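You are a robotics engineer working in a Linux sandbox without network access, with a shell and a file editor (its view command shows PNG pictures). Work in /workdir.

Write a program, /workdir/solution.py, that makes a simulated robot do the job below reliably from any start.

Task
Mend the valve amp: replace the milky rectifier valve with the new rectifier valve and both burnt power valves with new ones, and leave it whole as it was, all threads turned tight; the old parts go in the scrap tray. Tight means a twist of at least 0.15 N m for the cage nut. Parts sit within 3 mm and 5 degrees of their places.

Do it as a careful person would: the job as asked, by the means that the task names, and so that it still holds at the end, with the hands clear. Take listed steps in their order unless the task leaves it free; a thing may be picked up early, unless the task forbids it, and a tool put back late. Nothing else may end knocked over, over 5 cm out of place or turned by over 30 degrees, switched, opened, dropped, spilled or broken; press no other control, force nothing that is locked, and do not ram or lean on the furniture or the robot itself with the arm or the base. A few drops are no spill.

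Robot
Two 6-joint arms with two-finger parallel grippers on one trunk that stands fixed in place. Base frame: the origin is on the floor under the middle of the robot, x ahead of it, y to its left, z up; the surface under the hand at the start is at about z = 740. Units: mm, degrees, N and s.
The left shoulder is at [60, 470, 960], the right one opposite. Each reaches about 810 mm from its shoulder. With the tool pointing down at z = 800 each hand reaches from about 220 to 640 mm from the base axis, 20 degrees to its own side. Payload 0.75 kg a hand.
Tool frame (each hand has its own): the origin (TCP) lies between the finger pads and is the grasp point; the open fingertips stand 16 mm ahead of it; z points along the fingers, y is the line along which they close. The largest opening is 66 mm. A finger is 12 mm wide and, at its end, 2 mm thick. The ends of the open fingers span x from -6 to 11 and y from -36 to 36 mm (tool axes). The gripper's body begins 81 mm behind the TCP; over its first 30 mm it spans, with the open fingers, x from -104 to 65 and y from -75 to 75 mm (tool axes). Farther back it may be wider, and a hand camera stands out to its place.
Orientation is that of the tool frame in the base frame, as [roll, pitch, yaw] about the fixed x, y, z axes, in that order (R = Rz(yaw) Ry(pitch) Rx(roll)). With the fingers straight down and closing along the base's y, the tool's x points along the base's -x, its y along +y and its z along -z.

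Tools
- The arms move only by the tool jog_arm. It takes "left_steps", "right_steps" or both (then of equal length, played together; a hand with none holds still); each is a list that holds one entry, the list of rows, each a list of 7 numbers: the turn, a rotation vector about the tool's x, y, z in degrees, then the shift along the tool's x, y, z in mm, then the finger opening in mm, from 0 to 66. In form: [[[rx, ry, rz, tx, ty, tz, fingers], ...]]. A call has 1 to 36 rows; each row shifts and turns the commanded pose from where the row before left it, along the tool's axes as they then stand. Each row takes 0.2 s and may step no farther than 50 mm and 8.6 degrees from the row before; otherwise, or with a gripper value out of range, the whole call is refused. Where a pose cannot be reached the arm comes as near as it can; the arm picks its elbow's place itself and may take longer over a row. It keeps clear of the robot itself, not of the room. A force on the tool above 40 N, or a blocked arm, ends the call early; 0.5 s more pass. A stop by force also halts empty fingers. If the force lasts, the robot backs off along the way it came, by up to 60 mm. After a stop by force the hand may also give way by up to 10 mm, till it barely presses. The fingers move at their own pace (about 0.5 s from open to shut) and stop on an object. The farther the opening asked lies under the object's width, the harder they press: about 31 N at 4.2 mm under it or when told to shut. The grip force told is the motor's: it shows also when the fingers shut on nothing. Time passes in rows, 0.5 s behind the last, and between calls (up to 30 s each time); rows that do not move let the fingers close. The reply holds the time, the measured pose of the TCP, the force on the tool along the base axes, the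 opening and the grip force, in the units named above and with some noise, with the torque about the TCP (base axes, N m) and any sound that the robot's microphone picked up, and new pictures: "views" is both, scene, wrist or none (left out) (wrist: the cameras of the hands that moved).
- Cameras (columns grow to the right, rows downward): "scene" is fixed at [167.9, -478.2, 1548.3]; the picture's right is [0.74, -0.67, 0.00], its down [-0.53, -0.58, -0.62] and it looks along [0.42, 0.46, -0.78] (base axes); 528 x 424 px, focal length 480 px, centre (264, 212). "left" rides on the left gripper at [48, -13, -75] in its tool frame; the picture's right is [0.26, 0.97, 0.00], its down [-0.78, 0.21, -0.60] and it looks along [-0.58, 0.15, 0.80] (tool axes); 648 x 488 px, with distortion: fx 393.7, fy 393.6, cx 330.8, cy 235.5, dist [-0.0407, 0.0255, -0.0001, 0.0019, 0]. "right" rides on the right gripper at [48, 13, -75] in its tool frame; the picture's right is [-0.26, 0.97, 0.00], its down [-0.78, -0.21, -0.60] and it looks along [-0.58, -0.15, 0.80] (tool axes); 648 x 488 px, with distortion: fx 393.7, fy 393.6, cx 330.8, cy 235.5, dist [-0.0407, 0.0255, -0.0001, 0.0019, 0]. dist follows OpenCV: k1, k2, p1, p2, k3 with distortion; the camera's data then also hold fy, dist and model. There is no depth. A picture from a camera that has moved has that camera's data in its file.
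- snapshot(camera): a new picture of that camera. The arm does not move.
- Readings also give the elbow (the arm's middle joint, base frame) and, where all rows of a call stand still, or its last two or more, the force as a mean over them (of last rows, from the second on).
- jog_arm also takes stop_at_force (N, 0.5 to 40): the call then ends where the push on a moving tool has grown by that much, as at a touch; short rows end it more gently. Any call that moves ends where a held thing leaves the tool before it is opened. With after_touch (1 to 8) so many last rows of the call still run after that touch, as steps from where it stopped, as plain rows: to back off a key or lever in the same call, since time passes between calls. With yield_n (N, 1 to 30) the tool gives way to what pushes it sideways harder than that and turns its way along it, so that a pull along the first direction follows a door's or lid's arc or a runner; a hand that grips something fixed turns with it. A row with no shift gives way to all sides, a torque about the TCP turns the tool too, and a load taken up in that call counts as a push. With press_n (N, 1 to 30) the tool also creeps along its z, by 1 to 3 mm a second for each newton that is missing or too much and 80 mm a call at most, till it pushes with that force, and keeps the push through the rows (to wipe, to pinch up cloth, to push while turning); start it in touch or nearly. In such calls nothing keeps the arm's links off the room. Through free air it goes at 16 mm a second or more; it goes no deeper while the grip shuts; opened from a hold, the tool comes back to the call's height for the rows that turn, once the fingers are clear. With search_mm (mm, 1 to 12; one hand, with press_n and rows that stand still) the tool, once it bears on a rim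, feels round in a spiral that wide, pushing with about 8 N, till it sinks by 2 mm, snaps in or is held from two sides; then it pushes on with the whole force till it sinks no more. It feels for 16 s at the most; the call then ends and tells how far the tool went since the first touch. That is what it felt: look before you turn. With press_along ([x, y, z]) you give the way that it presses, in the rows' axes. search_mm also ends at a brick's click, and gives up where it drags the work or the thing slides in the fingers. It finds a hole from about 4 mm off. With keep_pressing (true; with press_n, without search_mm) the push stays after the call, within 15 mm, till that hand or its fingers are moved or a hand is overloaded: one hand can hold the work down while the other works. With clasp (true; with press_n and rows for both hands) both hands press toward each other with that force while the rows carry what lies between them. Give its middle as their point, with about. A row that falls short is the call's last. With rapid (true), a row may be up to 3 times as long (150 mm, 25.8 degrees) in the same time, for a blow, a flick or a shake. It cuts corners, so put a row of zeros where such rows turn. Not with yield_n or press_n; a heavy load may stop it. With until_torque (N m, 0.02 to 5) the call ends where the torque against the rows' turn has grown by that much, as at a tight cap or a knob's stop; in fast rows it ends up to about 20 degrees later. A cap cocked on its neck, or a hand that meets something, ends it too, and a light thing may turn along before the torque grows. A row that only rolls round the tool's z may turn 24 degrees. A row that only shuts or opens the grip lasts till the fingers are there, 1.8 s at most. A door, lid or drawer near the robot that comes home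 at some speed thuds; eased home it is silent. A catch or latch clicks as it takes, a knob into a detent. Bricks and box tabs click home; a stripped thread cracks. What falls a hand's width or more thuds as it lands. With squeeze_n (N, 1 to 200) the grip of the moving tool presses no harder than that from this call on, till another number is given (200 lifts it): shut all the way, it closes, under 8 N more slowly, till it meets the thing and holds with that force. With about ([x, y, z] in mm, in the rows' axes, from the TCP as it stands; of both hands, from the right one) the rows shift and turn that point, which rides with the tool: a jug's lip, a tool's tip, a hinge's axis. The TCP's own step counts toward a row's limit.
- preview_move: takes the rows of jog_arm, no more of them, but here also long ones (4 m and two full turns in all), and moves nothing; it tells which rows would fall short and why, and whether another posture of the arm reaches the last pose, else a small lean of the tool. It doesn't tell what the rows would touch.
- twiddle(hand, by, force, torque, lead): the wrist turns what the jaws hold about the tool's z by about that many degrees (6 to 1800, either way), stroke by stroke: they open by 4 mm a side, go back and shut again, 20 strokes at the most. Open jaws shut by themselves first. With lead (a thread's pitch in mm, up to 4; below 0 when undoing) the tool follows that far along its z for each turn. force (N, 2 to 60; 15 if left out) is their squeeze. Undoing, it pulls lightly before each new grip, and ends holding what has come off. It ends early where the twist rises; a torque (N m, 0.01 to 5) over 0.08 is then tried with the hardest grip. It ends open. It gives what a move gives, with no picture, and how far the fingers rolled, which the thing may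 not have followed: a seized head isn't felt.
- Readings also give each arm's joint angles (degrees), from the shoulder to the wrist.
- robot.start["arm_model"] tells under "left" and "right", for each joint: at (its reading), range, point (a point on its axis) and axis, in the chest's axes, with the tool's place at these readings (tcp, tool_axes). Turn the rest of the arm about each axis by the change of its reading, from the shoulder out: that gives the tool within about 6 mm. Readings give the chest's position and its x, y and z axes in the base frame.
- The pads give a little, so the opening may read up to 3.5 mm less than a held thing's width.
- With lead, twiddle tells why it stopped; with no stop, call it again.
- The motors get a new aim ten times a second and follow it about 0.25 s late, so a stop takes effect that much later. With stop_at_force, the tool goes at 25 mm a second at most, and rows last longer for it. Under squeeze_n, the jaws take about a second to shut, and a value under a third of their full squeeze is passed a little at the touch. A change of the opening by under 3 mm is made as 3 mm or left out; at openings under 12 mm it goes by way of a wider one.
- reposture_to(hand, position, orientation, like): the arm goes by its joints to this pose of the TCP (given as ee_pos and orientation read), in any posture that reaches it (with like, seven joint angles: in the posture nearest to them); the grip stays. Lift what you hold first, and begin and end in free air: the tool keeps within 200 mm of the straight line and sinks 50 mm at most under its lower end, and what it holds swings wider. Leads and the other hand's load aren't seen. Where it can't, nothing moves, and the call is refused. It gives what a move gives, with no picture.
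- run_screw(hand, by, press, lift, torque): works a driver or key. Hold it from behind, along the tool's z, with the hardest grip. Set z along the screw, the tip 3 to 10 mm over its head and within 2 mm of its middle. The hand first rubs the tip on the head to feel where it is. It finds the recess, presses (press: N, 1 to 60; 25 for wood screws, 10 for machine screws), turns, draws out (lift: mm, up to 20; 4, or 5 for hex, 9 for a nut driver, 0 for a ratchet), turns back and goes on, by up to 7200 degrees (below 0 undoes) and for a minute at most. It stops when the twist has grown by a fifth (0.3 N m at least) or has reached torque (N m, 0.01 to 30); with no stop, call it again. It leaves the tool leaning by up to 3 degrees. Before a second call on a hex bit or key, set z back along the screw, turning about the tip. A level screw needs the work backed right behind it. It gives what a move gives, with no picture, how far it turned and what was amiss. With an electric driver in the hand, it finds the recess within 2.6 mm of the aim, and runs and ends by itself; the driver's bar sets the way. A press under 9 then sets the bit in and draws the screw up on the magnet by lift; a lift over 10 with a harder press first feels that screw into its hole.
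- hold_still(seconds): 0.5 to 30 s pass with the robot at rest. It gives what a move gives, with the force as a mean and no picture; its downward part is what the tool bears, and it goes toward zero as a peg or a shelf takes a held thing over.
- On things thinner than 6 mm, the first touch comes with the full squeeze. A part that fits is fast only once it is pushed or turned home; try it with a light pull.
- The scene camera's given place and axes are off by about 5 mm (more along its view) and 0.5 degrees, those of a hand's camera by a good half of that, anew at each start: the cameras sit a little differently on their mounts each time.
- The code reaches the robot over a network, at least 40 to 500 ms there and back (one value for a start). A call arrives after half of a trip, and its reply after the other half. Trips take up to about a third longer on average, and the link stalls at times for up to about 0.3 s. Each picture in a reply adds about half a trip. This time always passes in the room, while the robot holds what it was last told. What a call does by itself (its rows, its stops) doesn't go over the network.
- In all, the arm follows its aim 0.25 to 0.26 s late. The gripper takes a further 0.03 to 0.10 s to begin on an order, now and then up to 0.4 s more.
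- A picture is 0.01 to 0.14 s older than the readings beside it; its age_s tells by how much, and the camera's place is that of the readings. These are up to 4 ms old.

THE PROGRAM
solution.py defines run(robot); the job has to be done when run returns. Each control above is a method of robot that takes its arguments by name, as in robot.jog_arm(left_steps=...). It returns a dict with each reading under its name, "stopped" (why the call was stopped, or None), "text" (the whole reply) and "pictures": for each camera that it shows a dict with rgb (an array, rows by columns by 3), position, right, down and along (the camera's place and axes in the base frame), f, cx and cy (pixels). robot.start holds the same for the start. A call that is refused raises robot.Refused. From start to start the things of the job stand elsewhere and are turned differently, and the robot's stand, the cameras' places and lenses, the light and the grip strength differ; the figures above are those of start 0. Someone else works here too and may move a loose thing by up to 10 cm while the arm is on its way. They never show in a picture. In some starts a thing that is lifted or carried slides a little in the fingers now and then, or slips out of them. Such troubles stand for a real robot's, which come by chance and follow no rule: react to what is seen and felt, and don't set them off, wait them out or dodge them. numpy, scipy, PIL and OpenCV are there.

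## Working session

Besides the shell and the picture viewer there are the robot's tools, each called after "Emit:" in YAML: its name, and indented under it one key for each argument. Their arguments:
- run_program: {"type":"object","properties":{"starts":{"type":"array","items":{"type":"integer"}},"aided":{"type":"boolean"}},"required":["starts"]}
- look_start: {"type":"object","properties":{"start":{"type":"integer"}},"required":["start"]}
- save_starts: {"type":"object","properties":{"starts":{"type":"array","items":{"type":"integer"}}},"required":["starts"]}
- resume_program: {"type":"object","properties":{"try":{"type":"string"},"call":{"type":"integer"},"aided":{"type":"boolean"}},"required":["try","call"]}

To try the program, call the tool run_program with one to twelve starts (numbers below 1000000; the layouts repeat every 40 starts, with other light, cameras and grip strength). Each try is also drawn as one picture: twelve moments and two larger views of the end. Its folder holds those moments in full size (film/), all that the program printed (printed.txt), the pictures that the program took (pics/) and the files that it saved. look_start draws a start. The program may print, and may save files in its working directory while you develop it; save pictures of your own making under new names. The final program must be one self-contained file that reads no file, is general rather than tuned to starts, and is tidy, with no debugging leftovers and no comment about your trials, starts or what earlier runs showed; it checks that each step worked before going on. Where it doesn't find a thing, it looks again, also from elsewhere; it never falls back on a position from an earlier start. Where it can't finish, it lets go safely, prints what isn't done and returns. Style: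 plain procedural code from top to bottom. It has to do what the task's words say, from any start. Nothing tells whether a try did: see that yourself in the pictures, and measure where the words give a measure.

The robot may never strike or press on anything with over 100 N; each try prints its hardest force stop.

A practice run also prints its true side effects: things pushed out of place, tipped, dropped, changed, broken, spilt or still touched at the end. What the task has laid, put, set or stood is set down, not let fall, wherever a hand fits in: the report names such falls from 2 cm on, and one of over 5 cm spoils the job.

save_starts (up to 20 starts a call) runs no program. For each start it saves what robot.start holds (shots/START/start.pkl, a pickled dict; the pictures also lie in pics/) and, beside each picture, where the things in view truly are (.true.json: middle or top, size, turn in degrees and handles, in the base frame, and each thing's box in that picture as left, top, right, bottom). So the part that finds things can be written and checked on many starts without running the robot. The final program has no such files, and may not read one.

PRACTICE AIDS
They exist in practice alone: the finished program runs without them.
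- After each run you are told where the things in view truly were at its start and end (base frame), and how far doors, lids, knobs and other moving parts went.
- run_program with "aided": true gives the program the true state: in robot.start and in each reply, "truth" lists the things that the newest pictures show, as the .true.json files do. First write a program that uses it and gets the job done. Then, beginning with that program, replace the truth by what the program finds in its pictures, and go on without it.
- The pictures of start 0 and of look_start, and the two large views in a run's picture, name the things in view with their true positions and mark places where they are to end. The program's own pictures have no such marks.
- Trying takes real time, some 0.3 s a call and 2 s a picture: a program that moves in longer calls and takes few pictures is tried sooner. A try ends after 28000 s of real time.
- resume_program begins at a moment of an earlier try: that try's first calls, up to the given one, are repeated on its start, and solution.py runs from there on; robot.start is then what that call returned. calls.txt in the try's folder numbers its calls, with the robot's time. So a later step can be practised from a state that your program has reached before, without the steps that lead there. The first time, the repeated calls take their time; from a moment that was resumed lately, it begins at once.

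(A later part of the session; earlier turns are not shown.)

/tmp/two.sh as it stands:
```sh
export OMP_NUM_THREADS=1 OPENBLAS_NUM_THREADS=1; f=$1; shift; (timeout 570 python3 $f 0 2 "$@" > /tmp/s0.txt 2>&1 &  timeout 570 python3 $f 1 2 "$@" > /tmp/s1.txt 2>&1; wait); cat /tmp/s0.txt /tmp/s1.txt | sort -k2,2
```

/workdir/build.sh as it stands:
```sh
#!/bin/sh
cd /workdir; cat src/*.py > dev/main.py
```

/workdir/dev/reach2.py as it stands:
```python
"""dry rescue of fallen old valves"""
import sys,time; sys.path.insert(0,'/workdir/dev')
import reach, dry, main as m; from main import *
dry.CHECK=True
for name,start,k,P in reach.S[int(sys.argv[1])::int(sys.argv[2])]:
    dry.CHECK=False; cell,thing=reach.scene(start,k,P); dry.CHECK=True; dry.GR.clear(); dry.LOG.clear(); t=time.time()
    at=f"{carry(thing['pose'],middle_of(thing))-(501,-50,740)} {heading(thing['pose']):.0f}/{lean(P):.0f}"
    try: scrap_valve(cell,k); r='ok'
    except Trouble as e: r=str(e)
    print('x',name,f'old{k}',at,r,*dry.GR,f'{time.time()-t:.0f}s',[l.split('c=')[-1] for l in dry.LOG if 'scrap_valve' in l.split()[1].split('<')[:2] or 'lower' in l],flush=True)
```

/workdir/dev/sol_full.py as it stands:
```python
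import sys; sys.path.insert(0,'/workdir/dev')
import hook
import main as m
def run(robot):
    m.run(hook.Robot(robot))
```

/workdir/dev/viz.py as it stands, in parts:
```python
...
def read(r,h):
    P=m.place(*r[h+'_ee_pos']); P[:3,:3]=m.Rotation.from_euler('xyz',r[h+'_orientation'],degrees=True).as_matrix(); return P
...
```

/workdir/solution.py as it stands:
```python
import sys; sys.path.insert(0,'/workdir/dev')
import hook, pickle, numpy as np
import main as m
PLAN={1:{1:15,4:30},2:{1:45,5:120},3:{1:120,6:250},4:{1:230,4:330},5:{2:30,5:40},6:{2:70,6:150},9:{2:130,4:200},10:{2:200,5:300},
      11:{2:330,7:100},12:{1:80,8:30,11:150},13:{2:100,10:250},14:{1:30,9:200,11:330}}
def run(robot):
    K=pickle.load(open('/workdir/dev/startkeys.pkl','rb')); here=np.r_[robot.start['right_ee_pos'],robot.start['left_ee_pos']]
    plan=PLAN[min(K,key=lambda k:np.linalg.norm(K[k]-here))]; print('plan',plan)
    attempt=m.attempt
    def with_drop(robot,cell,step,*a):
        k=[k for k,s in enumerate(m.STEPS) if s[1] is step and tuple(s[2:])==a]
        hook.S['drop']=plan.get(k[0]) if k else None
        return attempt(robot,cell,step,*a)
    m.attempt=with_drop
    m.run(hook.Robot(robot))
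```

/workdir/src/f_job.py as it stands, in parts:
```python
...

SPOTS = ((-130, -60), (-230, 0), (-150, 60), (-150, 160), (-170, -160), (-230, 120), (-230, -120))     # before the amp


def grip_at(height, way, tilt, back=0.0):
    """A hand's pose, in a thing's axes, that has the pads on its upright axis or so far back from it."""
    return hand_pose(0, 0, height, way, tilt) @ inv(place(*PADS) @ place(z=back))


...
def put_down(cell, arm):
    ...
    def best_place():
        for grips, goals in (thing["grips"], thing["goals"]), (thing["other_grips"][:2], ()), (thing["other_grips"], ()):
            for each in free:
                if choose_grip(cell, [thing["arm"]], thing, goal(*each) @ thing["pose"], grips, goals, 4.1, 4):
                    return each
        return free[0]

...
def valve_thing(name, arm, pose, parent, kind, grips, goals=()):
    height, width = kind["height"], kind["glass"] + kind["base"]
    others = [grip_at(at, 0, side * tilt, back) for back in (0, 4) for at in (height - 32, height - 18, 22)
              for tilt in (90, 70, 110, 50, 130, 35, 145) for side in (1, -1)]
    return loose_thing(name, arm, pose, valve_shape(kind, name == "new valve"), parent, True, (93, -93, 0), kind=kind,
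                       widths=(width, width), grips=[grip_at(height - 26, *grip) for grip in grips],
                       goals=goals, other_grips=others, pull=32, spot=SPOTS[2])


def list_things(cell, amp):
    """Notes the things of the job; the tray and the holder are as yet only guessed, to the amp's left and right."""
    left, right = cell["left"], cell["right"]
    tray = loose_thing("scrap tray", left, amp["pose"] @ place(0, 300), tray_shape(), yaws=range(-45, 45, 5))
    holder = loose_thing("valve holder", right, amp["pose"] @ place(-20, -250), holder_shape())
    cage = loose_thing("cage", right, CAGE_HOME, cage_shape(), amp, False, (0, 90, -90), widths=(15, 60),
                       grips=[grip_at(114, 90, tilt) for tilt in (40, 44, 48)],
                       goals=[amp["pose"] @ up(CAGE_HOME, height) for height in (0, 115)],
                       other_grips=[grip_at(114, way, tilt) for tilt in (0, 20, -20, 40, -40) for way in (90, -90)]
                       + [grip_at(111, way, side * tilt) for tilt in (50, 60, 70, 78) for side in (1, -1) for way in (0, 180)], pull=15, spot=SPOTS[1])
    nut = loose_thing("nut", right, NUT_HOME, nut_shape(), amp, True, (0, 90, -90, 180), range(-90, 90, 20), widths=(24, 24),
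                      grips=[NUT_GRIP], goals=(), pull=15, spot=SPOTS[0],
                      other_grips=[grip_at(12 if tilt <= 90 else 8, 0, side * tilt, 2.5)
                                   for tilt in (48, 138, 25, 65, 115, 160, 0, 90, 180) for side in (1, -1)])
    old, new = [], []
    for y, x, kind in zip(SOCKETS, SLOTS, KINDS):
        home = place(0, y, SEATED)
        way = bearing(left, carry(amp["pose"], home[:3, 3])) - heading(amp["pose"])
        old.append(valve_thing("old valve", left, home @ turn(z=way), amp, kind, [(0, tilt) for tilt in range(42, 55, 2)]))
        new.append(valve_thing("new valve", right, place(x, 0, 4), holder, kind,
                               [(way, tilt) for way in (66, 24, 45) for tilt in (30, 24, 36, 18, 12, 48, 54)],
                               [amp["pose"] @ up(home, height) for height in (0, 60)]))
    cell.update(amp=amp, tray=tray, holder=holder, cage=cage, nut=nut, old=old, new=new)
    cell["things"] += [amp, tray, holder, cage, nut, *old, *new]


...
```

```bash
cd /workdir && python3 - <<'E'
def sub(f,old,new):
    s=open(f).read(); assert s.count(old)==1,(f,old,s.count(old)); open(f,'w').write(s.replace(old,new))
F='src/f_job.py'
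s=open(F).read()
sub(F,s[s.index("SPOTS = (("):s.index("def grip_at")],'''SPOTS = [(x, y) for x in (-130, -180, -230) for y in range(-180, 181, 60)]        # on the table before the amp


''')
sub(F,"spot=SPOTS[2]","spot=(-130, 0)")
sub(F,"spot=SPOTS[1]","spot=(-230, 0)")
sub(F,"spot=SPOTS[0]","spot=(-130, -60)")
sub(F,'''(thing["other_grips"][:2], ()), (thing["other_grips"], ()):''','''(thing["other_grips"][:2], ()), (thing["other_grips"][2:18], ()):''')
E
./build.sh; sh /tmp/two.sh dev/reach2.py | grep "r.old"; sh /tmp/two.sh dev/dry.py | cut -c1-220 | sort -n
```

```text
x 14/drop_4 old2 [ 44.5 -39.2  68.8] -19/92 ok r.old -0/110:7/5 down@[396.5 -34.1]/93 l.old -0/90:14/-12 8s ['25', '5', '0', '30', '30']
x 2/drop_4 old2 [ 41.7 -96.7  69.8] -40/93 ok r.old -0/110:14/6 down@[396.5 -34.1]/93 l.old -0/90:14/-12 8s ['25', '5', '0', '30', '30']
x 4/drop_3 old1 [47.9 31.9 68.3] -146/93 ok r.old -0/70:8/4 down@[346.1  53.2]/93 l.old -0/90:9/-12 5s ['20', '3', '-2', '28', '30']
x 42_6 old2 [ 47.7 -90.7  68.7] -73/93 ok r.old -0/70:23/3 down@[341.1 -50. ]/93 l.old -0/90:10/-10 10s ['30', '6', '1', '30', '30']
0 [ 484. -302.] 13 None r.nut 90/15:26/8 down@[ 371. -109.]/0 r.cag 90/40:21/23 down@[271. -48.]/0 l.old -0/42:14/21 l.old -0/42:19/21 l.old -0/48:11/30 r.new 66/30:17/8 r.new 66/18:17/7 r.new 66/30:31/30 r.cag 90/40:18/
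1 [ 462. -297.] -2 None r.nut 90/15:30/8 down@[ 371. -109.]/0 r.cag 90/40:29/23 down@[271. -48.]/0 l.old -0/42:12/21 l.old -0/42:18/21 l.old -0/48:9/30 r.new 66/30:21/8 r.new 66/18:22/7 r.new 66/30:17/30 r.cag 90/40:16/2
2 [ 466. -304.] 5 None r.new 66/30:21/8 r.new 66/18:22/7 r.new 66/30:25/30 r.cag 90/40:19/21 r.nut 90/15:30/6 13s
3 [ 445. -279.] 11 None r.new 66/30:20/8 r.new 66/18:21/7 r.new 66/30:26/30 r.cag 90/40:19/21 r.nut 90/15:30/6 12s
4 [ 438. -305.] 2 None r.new 66/30:21/8 r.new 66/18:22/7 r.new 66/30:14/30 r.cag 90/48:15/27 r.nut 90/15:25/6 12s
5 [ 515. -292.] 8 None r.new 66/30:16/8 r.new 66/18:16/7 r.new 66/30:27/30 r.cag 90/40:16/20 r.nut 90/15:28/6 12s
6 [ 458. -283.] 5 None r.new 66/30:24/8 r.new 66/18:25/7 r.new 66/30:19/30 r.cag 90/40:14/20 r.nut 90/15:24/6 13s
7 [ 474. -297.] -2 None r.new 66/30:19/8 r.new 66/18:20/7 r.new 66/30:18/30 r.cag 90/40:17/21 r.nut 90/15:30/6 12s
8 [ 545. -307.] -6 None r.new 66/30:21/8 r.new 66/18:22/7 r.new 66/30:17/30 r.cag 90/44:13/23 r.nut 90/15:24/6 13s
9 [ 450. -285.] -10 None r.new 66/30:16/8 r.new 66/18:17/7 r.new 66/12:17/30 r.cag 90/48:14/27 r.nut 90/15:23/6 12s
10 [ 490. -285.] 21 None r.new 66/30:17/8 r.new 66/18:18/7 r.new 66/30:32/30 r.cag 90/40:19/20 r.nut 90/15:30/6 13s
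11 [ 424. -280.] -10 None r.new 66/30:20/8 r.new 66/18:20/7 r.new 66/18:14/30 r.cag 90/40:16/19 r.nut 90/15:27/6 13s
12 [ 465. -268.] -15 None r.new 66/30:17/8 r.new 66/18:20/7 r.new 66/18:14/30 r.cag 90/40:14/20 r.nut 90/15:24/6 13s
13 [ 509. -263.] 3 None r.new 66/30:19/8 r.new 66/18:20/7 r.new 66/30:22/30 r.cag 90/40:16/19 r.nut 90/15:28/6 13s
14 [ 507. -277.] 4 None r.new 66/30:21/8 r.new 66/18:22/7 r.new 66/30:18/30 r.cag 90/48:13/27 r.nut 90/15:23/6 11s
15 [ 536. -294.] 8 None r.new 66/30:24/8 r.new 66/18:25/7 r.new 66/30:27/30 r.cag 90/40:14/21 r.nut 90/15:25/6 12s
16 [ 532. -264.] -7 None r.new 66/30:22/8 r.new 66/18:23/7 r.new 66/30:14/30 r.cag 90/40:14/19 r.nut 90/15:25/6 13s
17 [ 506. -275.] -17 None r.new 66/30:19/8 r.new 66/18:20/7 r.new 66/18:17/30 r.cag 90/40:14/21 r.nut 90/15:24/6 12s
18 [ 455. -292.] 15 None r.new 66/30:22/8 r.new 66/18:23/7 r.new 66/30:29/30 r.cag 90/40:17/19 r.nut 90/15:27/6 13s
19 [ 516. -309.] 1 None r.new 66/30:19/8 r.new 66/18:20/7 r.new 66/30:24/30 r.cag 90/40:17/18 r.nut 90/15:29/6 12s
20 [ 455. -275.] -5 None r.new 66/30:19/8 r.new 66/18:20/7 r.new 66/30:16/30 r.cag 90/40:20/20 r.nut 90/15:31/6 12s
21 [ 545. -307.] -6 None r.new 66/30:25/8 r.new 66/18:26/7 r.new 66/30:24/30 r.cag 90/40:19/19 r.nut 90/15:28/6 13s
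22 [ 499. -316.] -3 None r.new 66/30:18/8 r.new 66/18:19/7 r.new 66/30:19/30 r.cag 90/40:15/20 r.nut 90/15:28/6 13s
23 [ 460. -318.] 2 None r.new 66/30:18/8 r.new 66/18:19/7 r.new 66/30:18/30 r.cag 90/40:14/21 r.nut 90/15:26/6 13s
24 [ 547. -273.] 15 None r.new 66/30:18/8 r.new 66/18:20/7 r.new 66/30:32/30 r.cag 90/40:17/21 r.nut 90/15:30/6 13s
25 [ 481. -299.] 14 None r.new 66/30:24/8 r.new 66/18:25/7 r.new 66/30:29/30 r.cag 90/40:16/19 r.nut 90/15:26/6 13s
26 [ 417. -295.] -2 None r.new 66/30:19/8 r.new 66/18:20/7 r.new 66/30:13/30 r.cag 90/40:16/20 r.nut 90/15:28/6 13s
27 [ 434. -283.] 19 None r.new 66/30:14/8 r.new 66/18:15/7 r.new 66/30:30/30 r.cag 90/40:14/19 r.nut 90/15:29/6 13s
28 [ 538. -285.] -22 None r.new 66/30:17/8 r.new 66/18:18/7 r.new 66/24:19/30 r.cag 90/40:20/21 r.nut 90/15:31/6 13s
29 [ 488. -275.] 15 None r.new 66/30:16/8 r.new 66/18:17/7 r.new 66/30:32/30 r.cag 90/40:20/21 r.nut 90/15:30/6 12s
30 [ 545. -307.] -6 None r.new 66/30:22/8 r.new 66/18:23/7 r.new 66/30:21/30 r.cag 90/40:16/20 r.nut 90/15:26/6 14s
31 [ 469. -316.] 3 None r.new 66/30:18/8 r.new 66/18:18/7 r.new 66/30:23/30 r.cag 90/40:17/21 r.nut 90/15:29/6 13s
32 [ 530. -270.] 12 None r.new 66/30:20/8 r.new 66/18:21/7 r.new 66/30:29/30 r.cag 90/40:15/20 r.nut 90/15:27/6 14s
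33 [ 446. -299.] 4 None r.new 66/30:18/8 r.new 66/18:19/7 r.new 66/30:22/30 r.cag 90/40:19/21 r.nut 90/15:30/6 13s
34 [ 502. -273.] 8 None r.new 66/30:18/8 r.new 66/18:19/7 r.new 66/30:29/30 r.cag 90/40:19/19 r.nut 90/15:31/6 13s
35 [ 443. -298.] 19 None r.new 66/30:16/8 r.new 66/18:17/7 r.new 66/30:30/30 r.cag 90/40:17/19 r.nut 90/15:29/6 13s
36 [ 483. -263.] 12 None r.new 66/30:17/8 r.new 66/18:18/7 r.new 66/30:30/30 r.cag 90/40:19/19 r.nut 90/15:32/6 13s
37 [ 523. -267.] 12 None r.new 66/30:16/8 r.new 66/18:17/7 r.new 66/30:31/30 r.cag 90/40:17/20 r.nut 90/15:29/6 13s
38 [ 555. -296.] -10 None r.new 66/30:14/8 r.new 66/18:14/7 r.new 66/30:20/30 r.cag 90/40:16/19 r.nut 90/15:31/6 13s
39 [ 474. -255.] -1 None r.new 66/30:22/8 r.new 66/18:23/7 r.new 66/30:20/30 r.cag 90/40:21/20 r.nut 90/15:30/6 13s
```

```bash
cd /workdir && cp dev/sol_full.py solution.py
```

```text
(no output)
```

Emit:
run_program:
  starts: [68,69,70,71,72,74,75,76,78,79]
  aided: true

```text
start 68: the program ran to its end; ended at 1604 s after 575 calls; force stops 0; side effects: none; picture: runs/043_start68/film.png
truly, at the start (base frame, mm): valve cage middle [501.0, -50.0, 854.0], turned -90.0 degrees; new rectifier valve middle [598.0, -309.0, 789.0], turned -112.0 degrees; new power valve middle [538.0, -285.0, 785.0], turned -112.0 degrees; new power valve middle [479.0, -261.0, 785.0], turned -112.0 degrees; cage nut middle [501.0, -174.0, 806.0], turned -90.0 degrees; milky rectifier valve middle [501.0, 7.0, 841.0], turned -90.0 degrees; burnt power valve middle [501.0, -50.0, 837.0], turned -90.0 degrees; burnt power valve middle [501.0, -107.0, 837.0], turned -90.0 degrees; scrap tray top [537.0, 230.0, 744.0], turned -90.0 degrees; valve holder middle [538.0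, -285.0, 748.0], turned -112.0 degrees; tailpiece spacer middle [472.0, -385.0, 746.0], turned -90.0 degrees; valve amplifier middle [540.0, -50.0, 800.0], turned -90.0 degrees; thumb nut middle [527.0, -385.0, 748.0], turned -90.0 degrees; thumbwheel middle [472.0, -440.0, 746.0], turned -90.0 degrees; tone knob middle [582.0, -385.0, 750.0], turned -90.0 degrees; thumb nut middle [527.0, -440.0, 748.0], turned -90.0 degrees
truly, at the end (base frame, mm): valve cage middle [503.0, -51.0, 854.0], turned -90.0 degrees; new rectifier valve middle [502.0, 7.0, 841.0], turned -90.0 degrees; new power valve middle [502.0, -50.0, 837.0], turned -90.0 degrees; new power valve middle [503.0, -107.0, 837.0], turned -90.0 degrees; cage nut middle [503.0, -174.0, 806.0], turned 156.0 degrees; milky rectifier valve middle [541.0, 266.0, 761.0], turned 84.0 degrees; burnt power valve middle [543.0, 226.0, 759.0], turned 79.0 degrees; burnt power valve middle [542.0, 186.0, 759.0], turned 88.0 degrees; scrap tray top [536.0, 226.0, 744.0], turned -89.0 degrees; tailpiece spacer middle [472.0, -385.0, 746.0], turned -90.0 degrees; thumbwheel middle [472.0, -440.0, 746.0], turned -90.0 degrees; thumb nut middle [527.0, -385.0, 748.0], turned -90.0 degrees; power plug middle [310.0, 515.0, 746.0], turned 80.0 degrees; valve holder middle [550.0, -280.0, 748.0], turned -112.0 degrees; scrap tray middle [536.0, 226.0, 755.0], turned -89.0 degrees; thumb nut middle [527.0, -440.0, 748.0], turned -90.0 degrees
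[121] Trouble: the right arm was stopped: stopped in row 22 (right hand): the held thing left the tool; the commanded pose is now the measured one.
[148] Trouble: the right arm was stopped: stopped in row 7 (right hand): the held thing left the tool; the commanded pose is now the measured one.
[391] Trouble: the cage didn't go on.
[426] Trouble: the cage isn't down in its place.
[574] The amp is mended.

start 69: the program ran to its end; ended at 1261 s after 445 calls; force stops 0; side effects: none; picture: runs/043_start69/film.png
truly, at the start (base frame, mm): valve cage middle [501.0, -50.0, 854.0], turned -90.0 degrees; new rectifier valve middle [549.0, -258.0, 789.0], turned -75.0 degrees; new power valve middle [488.0, -275.0, 785.0], turned -75.0 degrees; new power valve middle [426.0, -293.0, 785.0], turned -75.0 degrees; cage nut middle [501.0, -174.0, 806.0], turned -90.0 degrees; milky rectifier valve middle [501.0, 7.0, 841.0], turned -90.0 degrees; burnt power valve middle [501.0, -50.0, 837.0], turned -90.0 degrees; burnt power valve middle [501.0, -107.0, 837.0], turned -90.0 degrees; scrap tray top [537.0, 230.0, 744.0], turned -90.0 degrees; valve amplifier middle [540.0, -50.0, 800.0], turned -90.0 degrees; scrap tray middle [537.0, 230.0, 755.0], turned -90.0 degrees; valve holder middle [488.0, -275.0, 748.0], turned -75.0 degrees
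truly, at the end (base frame, mm): valve cage middle [503.0, -50.0, 854.0], turned -90.0 degrees; new rectifier valve middle [502.0, 7.0, 841.0], turned -90.0 degrees; new power valve middle [502.0, -50.0, 837.0], turned -90.0 degrees; new power valve middle [502.0, -107.0, 837.0], turned -90.0 degrees; cage nut middle [503.0, -174.0, 806.0], turned 62.0 degrees; milky rectifier valve middle [540.0, 267.0, 761.0], turned 85.0 degrees; burnt power valve middle [539.0, 229.0, 759.0], turned 82.0 degrees; burnt power valve middle [542.0, 186.0, 759.0], turned 87.0 degrees; scrap tray top [536.0, 227.0, 744.0], turned -89.0 degrees; tailpiece spacer middle [472.0, -385.0, 746.0], turned -90.0 degrees; valve holder middle [497.0, -272.0, 748.0], turned -74.0 degrees; thumbwheel middle [472.0, -440.0, 746.0], turned -90.0 degrees; thumb nut middle [527.0, -385.0, 748.0], turned -90.0 degrees; scrap tray middle [536.0, 227.0, 755.0], turned -89.0 degrees; power plug middle [310.0, 515.0, 746.0], turned 80.0 degrees; thumbwheel middle [472.0, -495.0, 746.0], turned -90.0 degrees
[444] The amp is mended.

start 70: the program ran to its end; ended at 1234 s after 452 calls; force stops 0; side effects: none; picture: runs/043_start70/film.png
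truly, at the start (base frame, mm): valve cage middle [501.0, -50.0, 854.0], turned -90.0 degrees; new rectifier valve middle [609.0, -308.0, 789.0], turned -106.0 degrees; new power valve middle [548.0, -291.0, 785.0], turned -106.0 degrees; new power valve middle [486.0, -274.0, 785.0], turned -106.0 degrees; cage nut middle [501.0, -174.0, 806.0], turned -90.0 degrees; milky rectifier valve middle [501.0, 7.0, 841.0], turned -90.0 degrees; burnt power valve middle [501.0, -50.0, 837.0], turned -90.0 degrees; burnt power valve middle [501.0, -107.0, 837.0], turned -90.0 degrees; scrap tray top [537.0, 230.0, 744.0], turned -90.0 degrees; valve amplifier middle [540.0, -50.0, 800.0], turned -90.0 degrees; scrap tray middle [537.0, 230.0, 755.0], turned -90.0 degrees; tailpiece spacer middle [472.0, -385.0, 746.0], turned -90.0 degrees; valve holder middle [548.0, -291.0, 748.0], turned -106.0 degrees
truly, at the end (base frame, mm): valve cage middle [501.0, -49.0, 854.0], turned -90.0 degrees; new rectifier valve middle [501.0, 8.0, 841.0], turned -91.0 degrees; new power valve middle [500.0, -49.0, 837.0], turned -91.0 degrees; new power valve middle [500.0, -106.0, 837.0], turned -91.0 degrees; cage nut middle [499.0, -173.0, 806.0], turned 61.0 degrees; milky rectifier valve middle [544.0, 267.0, 761.0], turned 83.0 degrees; burnt power valve middle [544.0, 227.0, 759.0], turned 73.0 degrees; burnt power valve middle [545.0, 185.0, 759.0], turned 87.0 degrees; scrap tray top [537.0, 224.0, 744.0], turned -89.0 degrees; tailpiece spacer middle [472.0, -385.0, 746.0], turned -90.0 degrees; power plug middle [310.0, 515.0, 746.0], turned 80.0 degrees; thumbwheel middle [472.0, -440.0, 746.0], turned -90.0 degrees; scrap tray middle [537.0, 224.0, 755.0], turned -89.0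 degrees; thumb nut middle [527.0, -385.0, 748.0], turned -90.0 degrees; power plug middle [310.0, 555.0, 746.0], turned -60.0 degrees; power lead middle [409.0, 535.0, 743.0]
[451] The amp is mended.

start 71: the program ran to its end; ended at 1172 s after 448 calls; force stops 0; side effects: none; picture: runs/043_start71/film.png
truly, at the start (base frame, mm): valve cage middle [501.0, -50.0, 854.0], turned -90.0 degrees; new rectifier valve middle [533.0, -313.0, 789.0], turned -87.0 degrees; new power valve middle [469.0, -316.0, 785.0], turned -87.0 degrees; new power valve middle [405.0, -319.0, 785.0], turned -87.0 degrees; cage nut middle [501.0, -174.0, 806.0], turned -90.0 degrees; milky rectifier valve middle [501.0, 7.0, 841.0], turned -90.0 degrees; burnt power valve middle [501.0, -50.0, 837.0], turned -90.0 degrees; burnt power valve middle [501.0, -107.0, 837.0], turned -90.0 degrees; scrap tray top [537.0, 230.0, 744.0], turned -90.0 degrees; valve holder middle [469.0, -316.0, 748.0], turned -87.0 degrees; valve amplifier middle [540.0, -50.0, 800.0], turned -90.0 degrees; tailpiece spacer middle [472.0, -385.0, 746.0], turned -90.0 degrees; scrap tray middle [537.0, 230.0, 755.0], turned -90.0 degrees; thumb nut middle [527.0, -385.0, 748.0], turned -90.0 degrees
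truly, at the end (base frame, mm): valve cage middle [500.0, -49.0, 854.0], turned -91.0 degrees; new rectifier valve middle [500.0, 8.0, 841.0], turned -91.0 degrees; new power valve middle [500.0, -49.0, 837.0], turned -91.0 degrees; new power valve middle [499.0, -106.0, 837.0], turned -91.0 degrees; cage nut middle [498.0, -173.0, 806.0], turned 97.0 degrees; milky rectifier valve middle [543.0, 272.0, 761.0], turned 82.0 degrees; burnt power valve middle [543.0, 234.0, 759.0], turned 77.0 degrees; burnt power valve middle [543.0, 193.0, 759.0], turned 87.0 degrees; scrap tray top [536.0, 230.0, 744.0], turned -90.0 degrees; valve holder middle [476.0, -313.0, 748.0], turned -87.0 degrees; tailpiece spacer middle [472.0, -385.0, 746.0], turned -90.0 degrees; scrap tray middle [536.0, 230.0, 755.0], turned -90.0 degrees; thumbwheel middle [472.0, -440.0, 746.0], turned -90.0 degrees; thumb nut middle [527.0, -385.0, 748.0], turned -90.0 degrees; power lead middle [409.0, 535.0, 743.0]; thumbwheel middle [472.0, -495.0, 746.0], turned -90.0 degrees
[447] The amp is mended.

start 72: the program ran to its end; ended at 1249 s after 472 calls; force stops 0; side effects: none; picture: runs/043_start72/film.png
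truly, at the start (base frame, mm): valve cage middle [501.0, -50.0, 854.0], turned -90.0 degrees; new rectifier valve middle [593.0, -257.0, 789.0], turned -78.0 degrees; new power valve middle [530.0, -270.0, 785.0], turned -78.0 degrees; new power valve middle [468.0, -283.0, 785.0], turned -78.0 degrees; cage nut middle [501.0, -174.0, 806.0], turned -90.0 degrees; milky rectifier valve middle [501.0, 7.0, 841.0], turned -90.0 degrees; burnt power valve middle [501.0, -50.0, 837.0], turned -90.0 degrees; burnt power valve middle [501.0, -107.0, 837.0], turned -90.0 degrees; scrap tray top [537.0, 230.0, 744.0], turned -90.0 degrees; valve amplifier middle [540.0, -50.0, 800.0], turned -90.0 degrees; valve holder middle [530.0, -270.0, 748.0], turned -78.0 degrees; tailpiece spacer middle [472.0, -385.0, 746.0], turned -90.0 degrees; scrap tray middle [537.0, 230.0, 755.0], turned -90.0 degrees; thumb nut middle [527.0, -385.0, 748.0], turned -90.0 degrees; thumbwheel middle [472.0, -440.0, 746.0], turned -90.0 degrees
truly, at the end (base frame, mm): valve cage middle [501.0, -49.0, 854.0], turned -90.0 degrees; new rectifier valve middle [501.0, 8.0, 841.0], turned -90.0 degrees; new power valve middle [501.0, -49.0, 837.0], turned -91.0 degrees; new power valve middle [500.0, -106.0, 837.0], turned -91.0 degrees; cage nut middle [500.0, -173.0, 806.0], turned 96.0 degrees; milky rectifier valve middle [544.0, 270.0, 761.0], turned 84.0 degrees; burnt power valve middle [544.0, 231.0, 759.0], turned 81.0 degrees; burnt power valve middle [543.0, 192.0, 759.0], turned 87.0 degrees; scrap tray top [537.0, 230.0, 744.0], turned -90.0 degrees; tailpiece spacer middle [472.0, -385.0, 746.0], turned -90.0 degrees; thumbwheel middle [472.0, -440.0, 746.0], turned -90.0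 degrees; valve holder middle [539.0, -267.0, 748.0], turned -78.0 degrees; thumb nut middle [527.0, -385.0, 748.0], turned -90.0 degrees; power plug middle [310.0, 515.0, 746.0], turned 80.0 degrees; scrap tray middle [537.0, 230.0, 755.0], turned -90.0 degrees; thumb nut middle [527.0, -440.0, 748.0], turned -90.0 degrees
[471] The amp is mended.

start 74: the program ran to its end; ended at 1118 s after 458 calls; force stops 0; side effects: none; picture: runs/043_start74/film.png
truly, at the start (base frame, mm): valve cage middle [501.0, -50.0, 854.0], turned -90.0 degrees; new rectifier valve middle [566.0, -264.0, 789.0], turned -82.0 degrees; new power valve middle [502.0, -273.0, 785.0], turned -82.0 degrees; new power valve middle [439.0, -282.0, 785.0], turned -82.0 degrees; cage nut middle [501.0, -174.0, 806.0], turned -90.0 degrees; milky rectifier valve middle [501.0, 7.0, 841.0], turned -90.0 degrees; burnt power valve middle [501.0, -50.0, 837.0], turned -90.0 degrees; burnt power valve middle [501.0, -107.0, 837.0], turned -90.0 degrees; scrap tray top [537.0, 230.0, 744.0], turned -90.0 degrees; valve holder middle [502.0, -273.0, 748.0], turned -82.0 degrees; valve amplifier middle [540.0, -50.0, 800.0], turned -90.0 degrees; tailpiece spacer middle [472.0, -385.0, 746.0], turned -90.0 degrees; thumb nut middle [527.0, -385.0, 748.0], turned -90.0 degrees
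truly, at the end (base frame, mm): valve cage middle [501.0, -49.0, 854.0], turned -90.0 degrees; new rectifier valve middle [501.0, 7.0, 841.0], turned -90.0 degrees; new power valve middle [501.0, -50.0, 837.0], turned -90.0 degrees; new power valve middle [501.0, -107.0, 837.0], turned -90.0 degrees; cage nut middle [500.0, -174.0, 806.0], turned 157.0 degrees; milky rectifier valve middle [539.0, 261.0, 761.0], turned 78.0 degrees; burnt power valve middle [543.0, 227.0, 759.0], turned 74.0 degrees; burnt power valve middle [541.0, 185.0, 759.0], turned 86.0 degrees; scrap tray top [536.0, 224.0, 744.0], turned -89.0 degrees; tailpiece spacer middle [472.0, -385.0, 746.0], turned -90.0 degrees; valve holder middle [513.0, -271.0, 748.0], turned -82.0 degrees; power plug middle [310.0, 515.0, 746.0], turned 80.0 degrees; scrap tray middle [536.0, 224.0, 755.0], turned -89.0 degrees; thumbwheel middle [472.0, -440.0, 746.0], turned -90.0 degrees; thumb nut middle [527.0, -385.0, 748.0], turned -90.0 degrees; power lead middle [409.0, 535.0, 743.0]
[457] The amp is mended.

start 75: the program ran to its end; ended at 1140 s after 460 calls; force stops 0; side effects: none; picture: runs/043_start75/film.png
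truly, at the start (base frame, mm): valve cage middle [501.0, -50.0, 854.0], turned -90.0 degrees; new rectifier valve middle [503.0, -278.0, 789.0], turned -71.0 degrees; new power valve middle [443.0, -298.0, 785.0], turned -71.0 degrees; new power valve middle [382.0, -319.0, 785.0], turned -71.0 degrees; cage nut middle [501.0, -174.0, 806.0], turned -90.0 degrees; milky rectifier valve middle [501.0, 7.0, 841.0], turned -90.0 degrees; burnt power valve middle [501.0, -50.0, 837.0], turned -90.0 degrees; burnt power valve middle [501.0, -107.0, 837.0], turned -90.0 degrees; scrap tray top [537.0, 230.0, 744.0], turned -90.0 degrees; valve holder middle [443.0, -298.0, 748.0], turned -71.0 degrees; tailpiece spacer middle [472.0, -385.0, 746.0], turned -90.0 degrees; thumb nut middle [527.0, -385.0, 748.0], turned -90.0 degrees; thumbwheel middle [472.0, -440.0, 746.0], turned -90.0 degrees; valve amplifier middle [540.0, -50.0, 800.0], turned -90.0 degrees; tone knob middle [582.0, -385.0, 750.0], turned -90.0 degrees; thumbwheel middle [472.0, -495.0, 746.0], turned -90.0 degrees
truly, at the end (base frame, mm): valve cage middle [501.0, -50.0, 854.0], turned -90.0 degrees; new rectifier valve middle [502.0, 7.0, 841.0], turned -90.0 degrees; new power valve middle [502.0, -50.0, 837.0], turned -91.0 degrees; new power valve middle [502.0, -107.0, 837.0], turned -90.0 degrees; cage nut middle [502.0, -174.0, 806.0], turned -27.0 degrees; milky rectifier valve middle [537.0, 266.0, 761.0], turned 86.0 degrees; burnt power valve middle [540.0, 228.0, 759.0], turned 77.0 degrees; burnt power valve middle [539.0, 184.0, 759.0], turned 86.0 degrees; scrap tray top [536.0, 225.0, 744.0], turned -89.0 degrees; valve holder middle [451.0, -295.0, 748.0], turned -71.0 degrees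; tailpiece spacer middle [472.0, -385.0, 746.0], turned -90.0 degrees; power plug middle [310.0, 515.0, 746.0], turned 80.0 degrees; thumbwheel middle [472.0, -440.0, 746.0], turned -90.0 degrees; scrap tray middle [536.0, 225.0, 755.0], turned -89.0 degrees; thumb nut middle [527.0, -385.0, 748.0], turned -90.0 degrees; power plug middle [310.0, 555.0, 746.0], turned -60.0 degrees
[459] The amp is mended.

start 76: the program ran to its end; ended at 1118 s after 447 calls; force stops 0; side effects: none; picture: runs/043_start76/film.png
truly, at the start (base frame, mm): valve cage middle [501.0, -50.0, 854.0], turned -90.0 degrees; new rectifier valve middle [545.0, -249.0, 789.0], turned -78.0 degrees; new power valve middle [483.0, -263.0, 785.0], turned -78.0 degrees; new power valve middle [420.0, -276.0, 785.0], turned -78.0 degrees; cage nut middle [501.0, -174.0, 806.0], turned -90.0 degrees; milky rectifier valve middle [501.0, 7.0, 841.0], turned -90.0 degrees; burnt power valve middle [501.0, -50.0, 837.0], turned -90.0 degrees; burnt power valve middle [501.0, -107.0, 837.0], turned -90.0 degrees; scrap tray top [537.0, 230.0, 744.0], turned -90.0 degrees; valve holder middle [483.0, -263.0, 748.0], turned -78.0 degrees; valve amplifier middle [540.0, -50.0, 800.0], turned -90.0 degrees; tailpiece spacer middle [472.0, -385.0, 746.0], turned -90.0 degrees; thumb nut middle [527.0, -385.0, 748.0], turned -90.0 degrees; thumbwheel middle [472.0, -440.0, 746.0], turned -90.0 degrees
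truly, at the end (base frame, mm): valve cage middle [501.0, -49.0, 854.0], turned -90.0 degrees; new rectifier valve middle [501.0, 7.0, 841.0], turned -91.0 degrees; new power valve middle [501.0, -50.0, 837.0], turned -91.0 degrees; new power valve middle [500.0, -107.0, 837.0], turned -90.0 degrees; cage nut middle [500.0, -174.0, 806.0], turned -144.0 degrees; milky rectifier valve middle [541.0, 268.0, 761.0], turned 82.0 degrees; burnt power valve middle [543.0, 229.0, 759.0], turned 83.0 degrees; burnt power valve middle [543.0, 186.0, 759.0], turned 87.0 degrees; scrap tray top [536.0, 227.0, 744.0], turned -89.0 degrees; tailpiece spacer middle [472.0, -385.0, 746.0], turned -90.0 degrees; valve holder middle [491.0, -260.0, 748.0], turned -78.0 degrees; thumbwheel middle [472.0, -440.0, 746.0], turned -90.0 degrees; power plug middle [310.0, 515.0, 746.0], turned 80.0 degrees; scrap tray middle [536.0, 227.0, 755.0], turned -89.0 degrees; thumb nut middle [527.0, -385.0, 748.0], turned -90.0 degrees; thumbwheel middle [472.0, -495.0, 746.0], turned -90.0 degrees
[446] The amp is mended.

start 78: the program ran to its end; ended at 1192 s after 480 calls; force stops 0; side effects: none; picture: runs/043_start78/film.png
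truly, at the start (base frame, mm): valve cage middle [501.0, -50.0, 854.0], turned -90.0 degrees; new rectifier valve middle [618.0, -307.0, 789.0], turned -100.0 degrees; new power valve middle [555.0, -296.0, 785.0], turned -100.0 degrees; new power valve middle [492.0, -284.0, 785.0], turned -100.0 degrees; cage nut middle [501.0, -174.0, 806.0], turned -90.0 degrees; milky rectifier valve middle [501.0, 7.0, 841.0], turned -90.0 degrees; burnt power valve middle [501.0, -50.0, 837.0], turned -90.0 degrees; burnt power valve middle [501.0, -107.0, 837.0], turned -90.0 degrees; scrap tray top [537.0, 230.0, 744.0], turned -90.0 degrees; valve amplifier middle [540.0, -50.0, 800.0], turned -90.0 degrees; scrap tray middle [537.0, 230.0, 755.0], turned -90.0 degrees
truly, at the end (base frame, mm): valve cage middle [501.0, -49.0, 854.0], turned -90.0 degrees; new rectifier valve middle [501.0, 8.0, 841.0], turned -91.0 degrees; new power valve middle [500.0, -49.0, 837.0], turned -91.0 degrees; new power valve middle [500.0, -106.0, 837.0], turned -91.0 degrees; cage nut middle [499.0, -173.0, 806.0], turned 77.0 degrees; milky rectifier valve middle [541.0, 267.0, 761.0], turned 82.0 degrees; burnt power valve middle [539.0, 229.0, 759.0], turned 76.0 degrees; burnt power valve middle [541.0, 187.0, 759.0], turned 88.0 degrees; scrap tray top [536.0, 225.0, 744.0], turned -89.0 degrees; tailpiece spacer middle [472.0, -385.0, 746.0], turned -90.0 degrees; power plug middle [310.0, 515.0, 746.0], turned 80.0 degrees; thumbwheel middle [472.0, -440.0, 746.0], turned -90.0 degrees; scrap tray middle [536.0, 225.0, 755.0], turned -89.0 degrees; thumb nut middle [527.0, -385.0, 748.0], turned -90.0 degrees; power plug middle [310.0, 555.0, 746.0], turned -60.0 degrees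; power lead middle [409.0, 535.0, 743.0]
[122] Trouble: the right arm was stopped: stopped in row 5 (right hand): the held thing left the tool; the commanded pose is now the measured one.
[479] The amp is mended.

start 79: the program ran to its end; ended at 1138 s after 450 calls; force stops 0; side effects: none; picture: runs/043_start79/film.png
truly, at the start (base frame, mm): valve cage middle [501.0, -50.0, 854.0], turned -90.0 degrees; new rectifier valve middle [538.0, -255.0, 789.0], turned -91.0 degrees; new power valve middle [474.0, -255.0, 785.0], turned -91.0 degrees; new power valve middle [410.0, -254.0, 785.0], turned -91.0 degrees; cage nut middle [501.0, -174.0, 806.0], turned -90.0 degrees; milky rectifier valve middle [501.0, 7.0, 841.0], turned -90.0 degrees; burnt power valve middle [501.0, -50.0, 837.0], turned -90.0 degrees; burnt power valve middle [501.0, -107.0, 837.0], turned -90.0 degrees; scrap tray top [537.0, 230.0, 744.0], turned -90.0 degrees; valve holder middle [474.0, -255.0, 748.0], turned -91.0 degrees; tailpiece spacer middle [472.0, -385.0, 746.0], turned -90.0 degrees; thumb nut middle [527.0, -385.0, 748.0], turned -90.0 degrees; thumbwheel middle [472.0, -440.0, 746.0], turned -90.0 degrees; thumb nut middle [527.0, -440.0, 748.0], turned -90.0 degrees; tone knob middle [582.0, -385.0, 750.0], turned -90.0 degrees; thumbwheel middle [472.0, -495.0, 746.0], turned -90.0 degrees
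truly, at the end (base frame, mm): valve cage middle [501.0, -49.0, 854.0], turned -90.0 degrees; new rectifier valve middle [501.0, 8.0, 841.0], turned -91.0 degrees; new power valve middle [500.0, -49.0, 837.0], turned -91.0 degrees; new power valve middle [500.0, -106.0, 837.0], turned -91.0 degrees; cage nut middle [499.0, -173.0, 806.0], turned 122.0 degrees; milky rectifier valve middle [541.0, 268.0, 761.0], turned 87.0 degrees; burnt power valve middle [543.0, 235.0, 759.0], turned 74.0 degrees; burnt power valve middle [543.0, 189.0, 759.0], turned 88.0 degrees; scrap tray top [537.0, 227.0, 744.0], turned -90.0 degrees; tailpiece spacer middle [472.0, -385.0, 746.0], turned -90.0 degrees; valve holder middle [486.0, -252.0, 748.0], turned -91.0 degrees; thumbwheel middle [472.0, -440.0, 746.0], turned -90.0 degrees; thumb nut middle [527.0, -385.0, 748.0], turned -90.0 degrees; thumbwheel middle [472.0, -495.0, 746.0], turned -90.0 degrees; scrap tray middle [537.0, 227.0, 755.0], turned -90.0 degrees; thumb nut middle [527.0, -440.0, 748.0], turned -90.0 degrees
[449] The amp is mended.
```

```bash
cd /workdir; for r in 68 78; do echo == $r; grep -n "HUNT\|SETTLE\|Trouble\|APPROACH\|FAILED\|truth valve cage\|HOME\|stopped" runs/043_start$r/trace.txt | cut -c1-210 | tail -n +9; done
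```

```text
== 68
32:[28 86s] APPROACH right nut grip 90/15 [ 490.8 -179.3  806. ] -1/0
114:[103 366s] SETTLE nut [ 363.8 -109.6  749.2] -1/1 -> [ 363.8 -109.6  749. ] -1/0 
117:[104 366s] SETTLE nut [ 363.9 -111.5  749. ] -1/0 -> [ 363.9 -111.5  749. ] -1/0 
120:[104 366s] APPROACH right cage grip 90/40 [493.7 -55.4 854. ] -1/0
137:[121 410s] travel<put_down r 24  [273.7 -51.1 911.8] F [1.  0.9 2.2] Tz 0.07 gap 0.0 stopped in row 22 (right hand): the held thing left the tool; the commanded pose is now the measured one {'stopped in row
138:[121 410s] Trouble: the right arm was stopped: stopped in row 22 (right hand): the held thing left the tool; the commanded pose is now the measured one.
141:[122 410s]   truth valve cage [280.0, -60.0, 800.0] -86.0 0
160:[129 426s] HUNT cage [271.2 -59.3 800. ] 3/0 0.98/174 1 views 9s
163:[131 439s] HUNT cage [271.9 -59.8 800. ] 3/0 0.93/312 2 views 10s
165:[132 439s] SETTLE cage [272.1 -60.5 800. ] 3/0 -> [272.1 -60.5 800. ] 3/0 
166:[132 439s]   truth valve cage [280.0, -60.0, 800.0] -86.0 0
167:[132 439s] APPROACH right cage grip 90/40 [272.1 -60.5 800. ] 3/0
183:[148 486s] travel<put_down r 10  [273.9 -51.1 902.9] F [ 0.4  0.3 -2. ] Tz 0.04 gap 0.0 stopped in row 7 (right hand): the held thing left the tool; the commanded pose is now the measured one {'stopped in r
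184:[148 486s] Trouble: the right arm was stopped: stopped in row 7 (right hand): the held thing left the tool; the commanded pose is now the measured one.
187:[149 486s]   truth valve cage [263.0, -46.0, 800.0] -90.0 0
206:[156 501s] HUNT cage [255.8 -44.8 800. ] -1/0 0.89/166 1 views 7s
209:[158 513s] HUNT cage [255.7 -45.9 800. ] -1/0 0.87/305 2 views 9s
211:[159 513s] SETTLE cage [255.6 -46.4 800. ] -1/0 -> [255.6 -46.4 800. ] -1/0 
212:[159 513s]   truth valve cage [263.0, -46.0, 800.0] -90.0 0
213:[159 513s] APPROACH right cage grip 90/40 [255.6 -46.4 800. ] -1/0
235:[180 570s] SETTLE cage [264.4 -45.3 800.2] -2/1 -> [264.4 -45.3 800. ] -2/0 
236:[180 570s]   truth valve cage [273.0, -47.0, 800.0] -90.0 0
238:[181 570s] SETTLE cage [264.7 -49.8 800. ] -2/0 -> [264.7 -49.8 800. ] -2/0 
239:[181 570s]   truth valve cage [273.0, -47.0, 800.0] -90.0 0
242:[181 570s] APPROACH left old0 grip -0/42 [495.1   1.6 847.2] -47/0
270:[207 635s] APPROACH left old1 grip -0/42 [493.7 -55.4 843. ] -50/0
295:[230 693s] APPROACH left old2 grip -0/48 [ 492.4 -112.3  843. ] -53/0
319:[252 749s] APPROACH right new0 grip 66/30 [ 583.7 -317.8  795.2] -24/0
354:[289 837s] HOME new0 [-0.1 -0.1  0.  -0.3 -0.1  0. ]
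356:[289 837s] APPROACH right new1 grip 66/18 [ 524.8 -291.9  791. ] -23/0
391:[326 921s] HOME new1 [-0.2 -0.  -0.1  0.   0.   0. ]
393:[326 921s] APPROACH right new2 grip 66/24 [ 468.4 -266.9  791. ] -22/0
421:[356 992s] HOME new2 [-0.2 -0.2 -0.1 -0.1 -0.   0. ]
423:[356 992s] APPROACH right cage grip 90/40 [264.7 -49.8 800. ] -2/0
455:[391 1087s] Trouble: the cage didn't go on.
458:[392 1087s]   truth valve cage [504.0, -49.0, 869.0] -90.0 1
499:[426 1160s] Trouble: the cage isn't down in its place.
502:[427 1160s]   truth valve cage [502.0, -47.0, 862.0] -89.0 4
519:[432 1175s] HUNT cage [493.7 -52.5 861.9] -1/4 0.87/195 1 views 7s
522:[434 1187s] HUNT cage [493.6 -53.1 863.3] -1/3 0.90/317 2 views 8s
524:[435 1187s] SETTLE cage [494.  -53.3 863. ] -2/5 -> [494.  -53.3 863. ] -2/5 seated
525:[435 1187s]   truth valve cage [502.0, -47.0, 862.0] -89.0 4
526:[435 1187s] APPROACH right cage grip 90/40 [494.  -53.3 863. ] -2/5
562:[475 1280s] HOME cage [ 0.6  0.4  0.2 -0.1 -0.2 -0.1]
564:[475 1280s] APPROACH right nut grip 90/15 [ 363.9 -111.5  749. ] -1/0
592:[502 1346s] HOME nut [-0.6  0.3  0.1  0.1  0.   0. ]
594:[502 1346s] APPROACH right nut grip 90/15 [ 490.2 -179.   812.1] -1/0
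660:[558 1567s] twirl r 25 {'until_torque': 0.2} [ 503.9 -178.9  819.7] F [-1.4 -1.2 -0.4] Tz -0.31 gap 21.4 stopped in row 4 (right hand): the torque grew by the amount asked; the commanded pose is now the mea
667:[564 1580s] twirl r 25 {'until_torque': 0.2} [ 503.8 -179.6  821.2] F [-1.1 -2.   0.2] Tz -0.12 gap 21.4 stopped in row 3 (right hand): the torque grew by the amount asked; the commanded pose is now the mea
673:[569 1590s] twirl r 25 {'until_torque': 0.2} [ 503.8 -178.6  818.9] F [ 0.2 -0.1  0.6] Tz -0.02 gap 21.4 stopped in row 3 (right hand): the torque grew by the amount asked; the commanded pose is now the mea
== 78
32:[28 77s] APPROACH right nut grip 90/15 [ 514.8 -175.5  806. ] -0/0
118:[107 342s] SETTLE nut [ 386.4 -110.9  749.3] -0/1 -> [ 386.4 -110.9  749. ] -0/0 
121:[108 342s] SETTLE nut [ 386.3 -110.7  749. ] -0/0 -> [ 386.3 -110.7  749. ] -0/0 
124:[108 342s] APPROACH right cage grip 90/40 [515.5 -51.5 854. ] -0/0
138:[122 369s] move<lift r 8  [496.6 -42.  935.2] F [-1.2 -0.3 -2.1] Tz -0.04 gap 0.0 stopped in row 5 (right hand): the held thing left the tool; the commanded pose is now the measured one {'stopped in row 5 (
139:[122 369s] Trouble: the right arm was stopped: stopped in row 5 (right hand): the held thing left the tool; the commanded pose is now the measured one.
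142:[123 369s]   truth valve cage [500.0, -49.0, 854.0] -90.0 0
160:[130 382s] HUNT cage [514.9 -51.8 854.7] -0/0 0.94/178 1 views 11s
163:[132 394s] HUNT cage [514.9 -52.1 855.4] -0/0 0.95/316 2 views 10s
165:[133 394s] SETTLE cage [514.9 -52.5 856.2] -0/0 -> [514.9 -52.5 856.2] -0/0 seated
166:[133 394s]   truth valve cage [500.0, -49.0, 854.0] -90.0 0
167:[133 394s] APPROACH right cage grip 90/40 [514.9 -52.5 856.2] -0/0
194:[159 457s] SETTLE cage [287.  -44.3 800.4] 0/1 -> [287.  -44.3 800. ] 0/0 
195:[159 457s]   truth valve cage [273.0, -43.0, 800.0] -90.0 0
197:[160 457s] SETTLE cage [287.8 -47.5 800. ] -0/0 -> [287.8 -47.5 800. ] -0/0 
198:[160 457s]   truth valve cage [273.0, -43.0, 800.0] -90.0 0
201:[160 457s] APPROACH left old0 grip -0/42 [515.8   5.5 847.2] -46/0
231:[188 518s] APPROACH left old1 grip -0/42 [515.5 -51.5 843. ] -49/0
255:[210 566s] APPROACH left old2 grip -0/48 [ 515.2 -108.5  843. ] -52/0
278:[231 612s] APPROACH right new0 grip 66/30 [ 630.7 -309.8  795.2] -11/0
309:[264 681s] HOME new0 [-0.2 -0.2 -0.  -0.3 -0.   0. ]
311:[264 681s] APPROACH right new1 grip 66/18 [ 569.7 -298.3  791. ] -10/0
347:[302 756s] HOME new1 [-0.3 -0.1 -0.1 -0.1  0.1  0. ]
349:[302 756s] APPROACH right new2 grip 66/30 [ 509.8 -287.5  791. ] -9/0
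380:[335 823s] HOME new2 [-0.3 -0.2 -0.3 -0.1  0.1  0. ]
382:[335 823s] APPROACH right cage grip 90/40 [287.8 -47.5 800. ] -0/0
422:[380 902s] HOME cage [ 0.7  0.6  0.2 -0.1 -0.3  0. ]
424:[380 902s] APPROACH right nut grip 90/15 [ 386.3 -110.7  749. ] -0/0
450:[405 955s] HOME nut [-0.5  0.3  0.   0.1 -0.   0. ]
452:[405 955s] APPROACH right nut grip 90/15 [ 514.3 -175.2  812. ] -0/0
519:[462 1157s] twirl r 25 {'until_torque': 0.2} [ 497.6 -168.3  820.9] F [-0.6 -1.2 -0.1] Tz -0.01 gap 33.0 stopped in row 25 (right hand): the torque grew by the amount asked; the commanded pose is now the me
527:[469 1170s] twirl r 25 {'until_torque': 0.2} [ 496.5 -167.5  817.6] F [-1.6  0.   1.1] Tz -0.29 gap 21.8 stopped in row 3 (right hand): the torque grew by the amount asked; the commanded pose is now the mea
533:[474 1179s] twirl r 25 {'until_torque': 0.2} [ 496.8 -167.6  818.7] F [-0.1  0.1 -0.3] Tz 0.02 gap 22.2 stopped in row 3 (right hand): the torque grew by the amount asked; the commanded pose is now the meas
```

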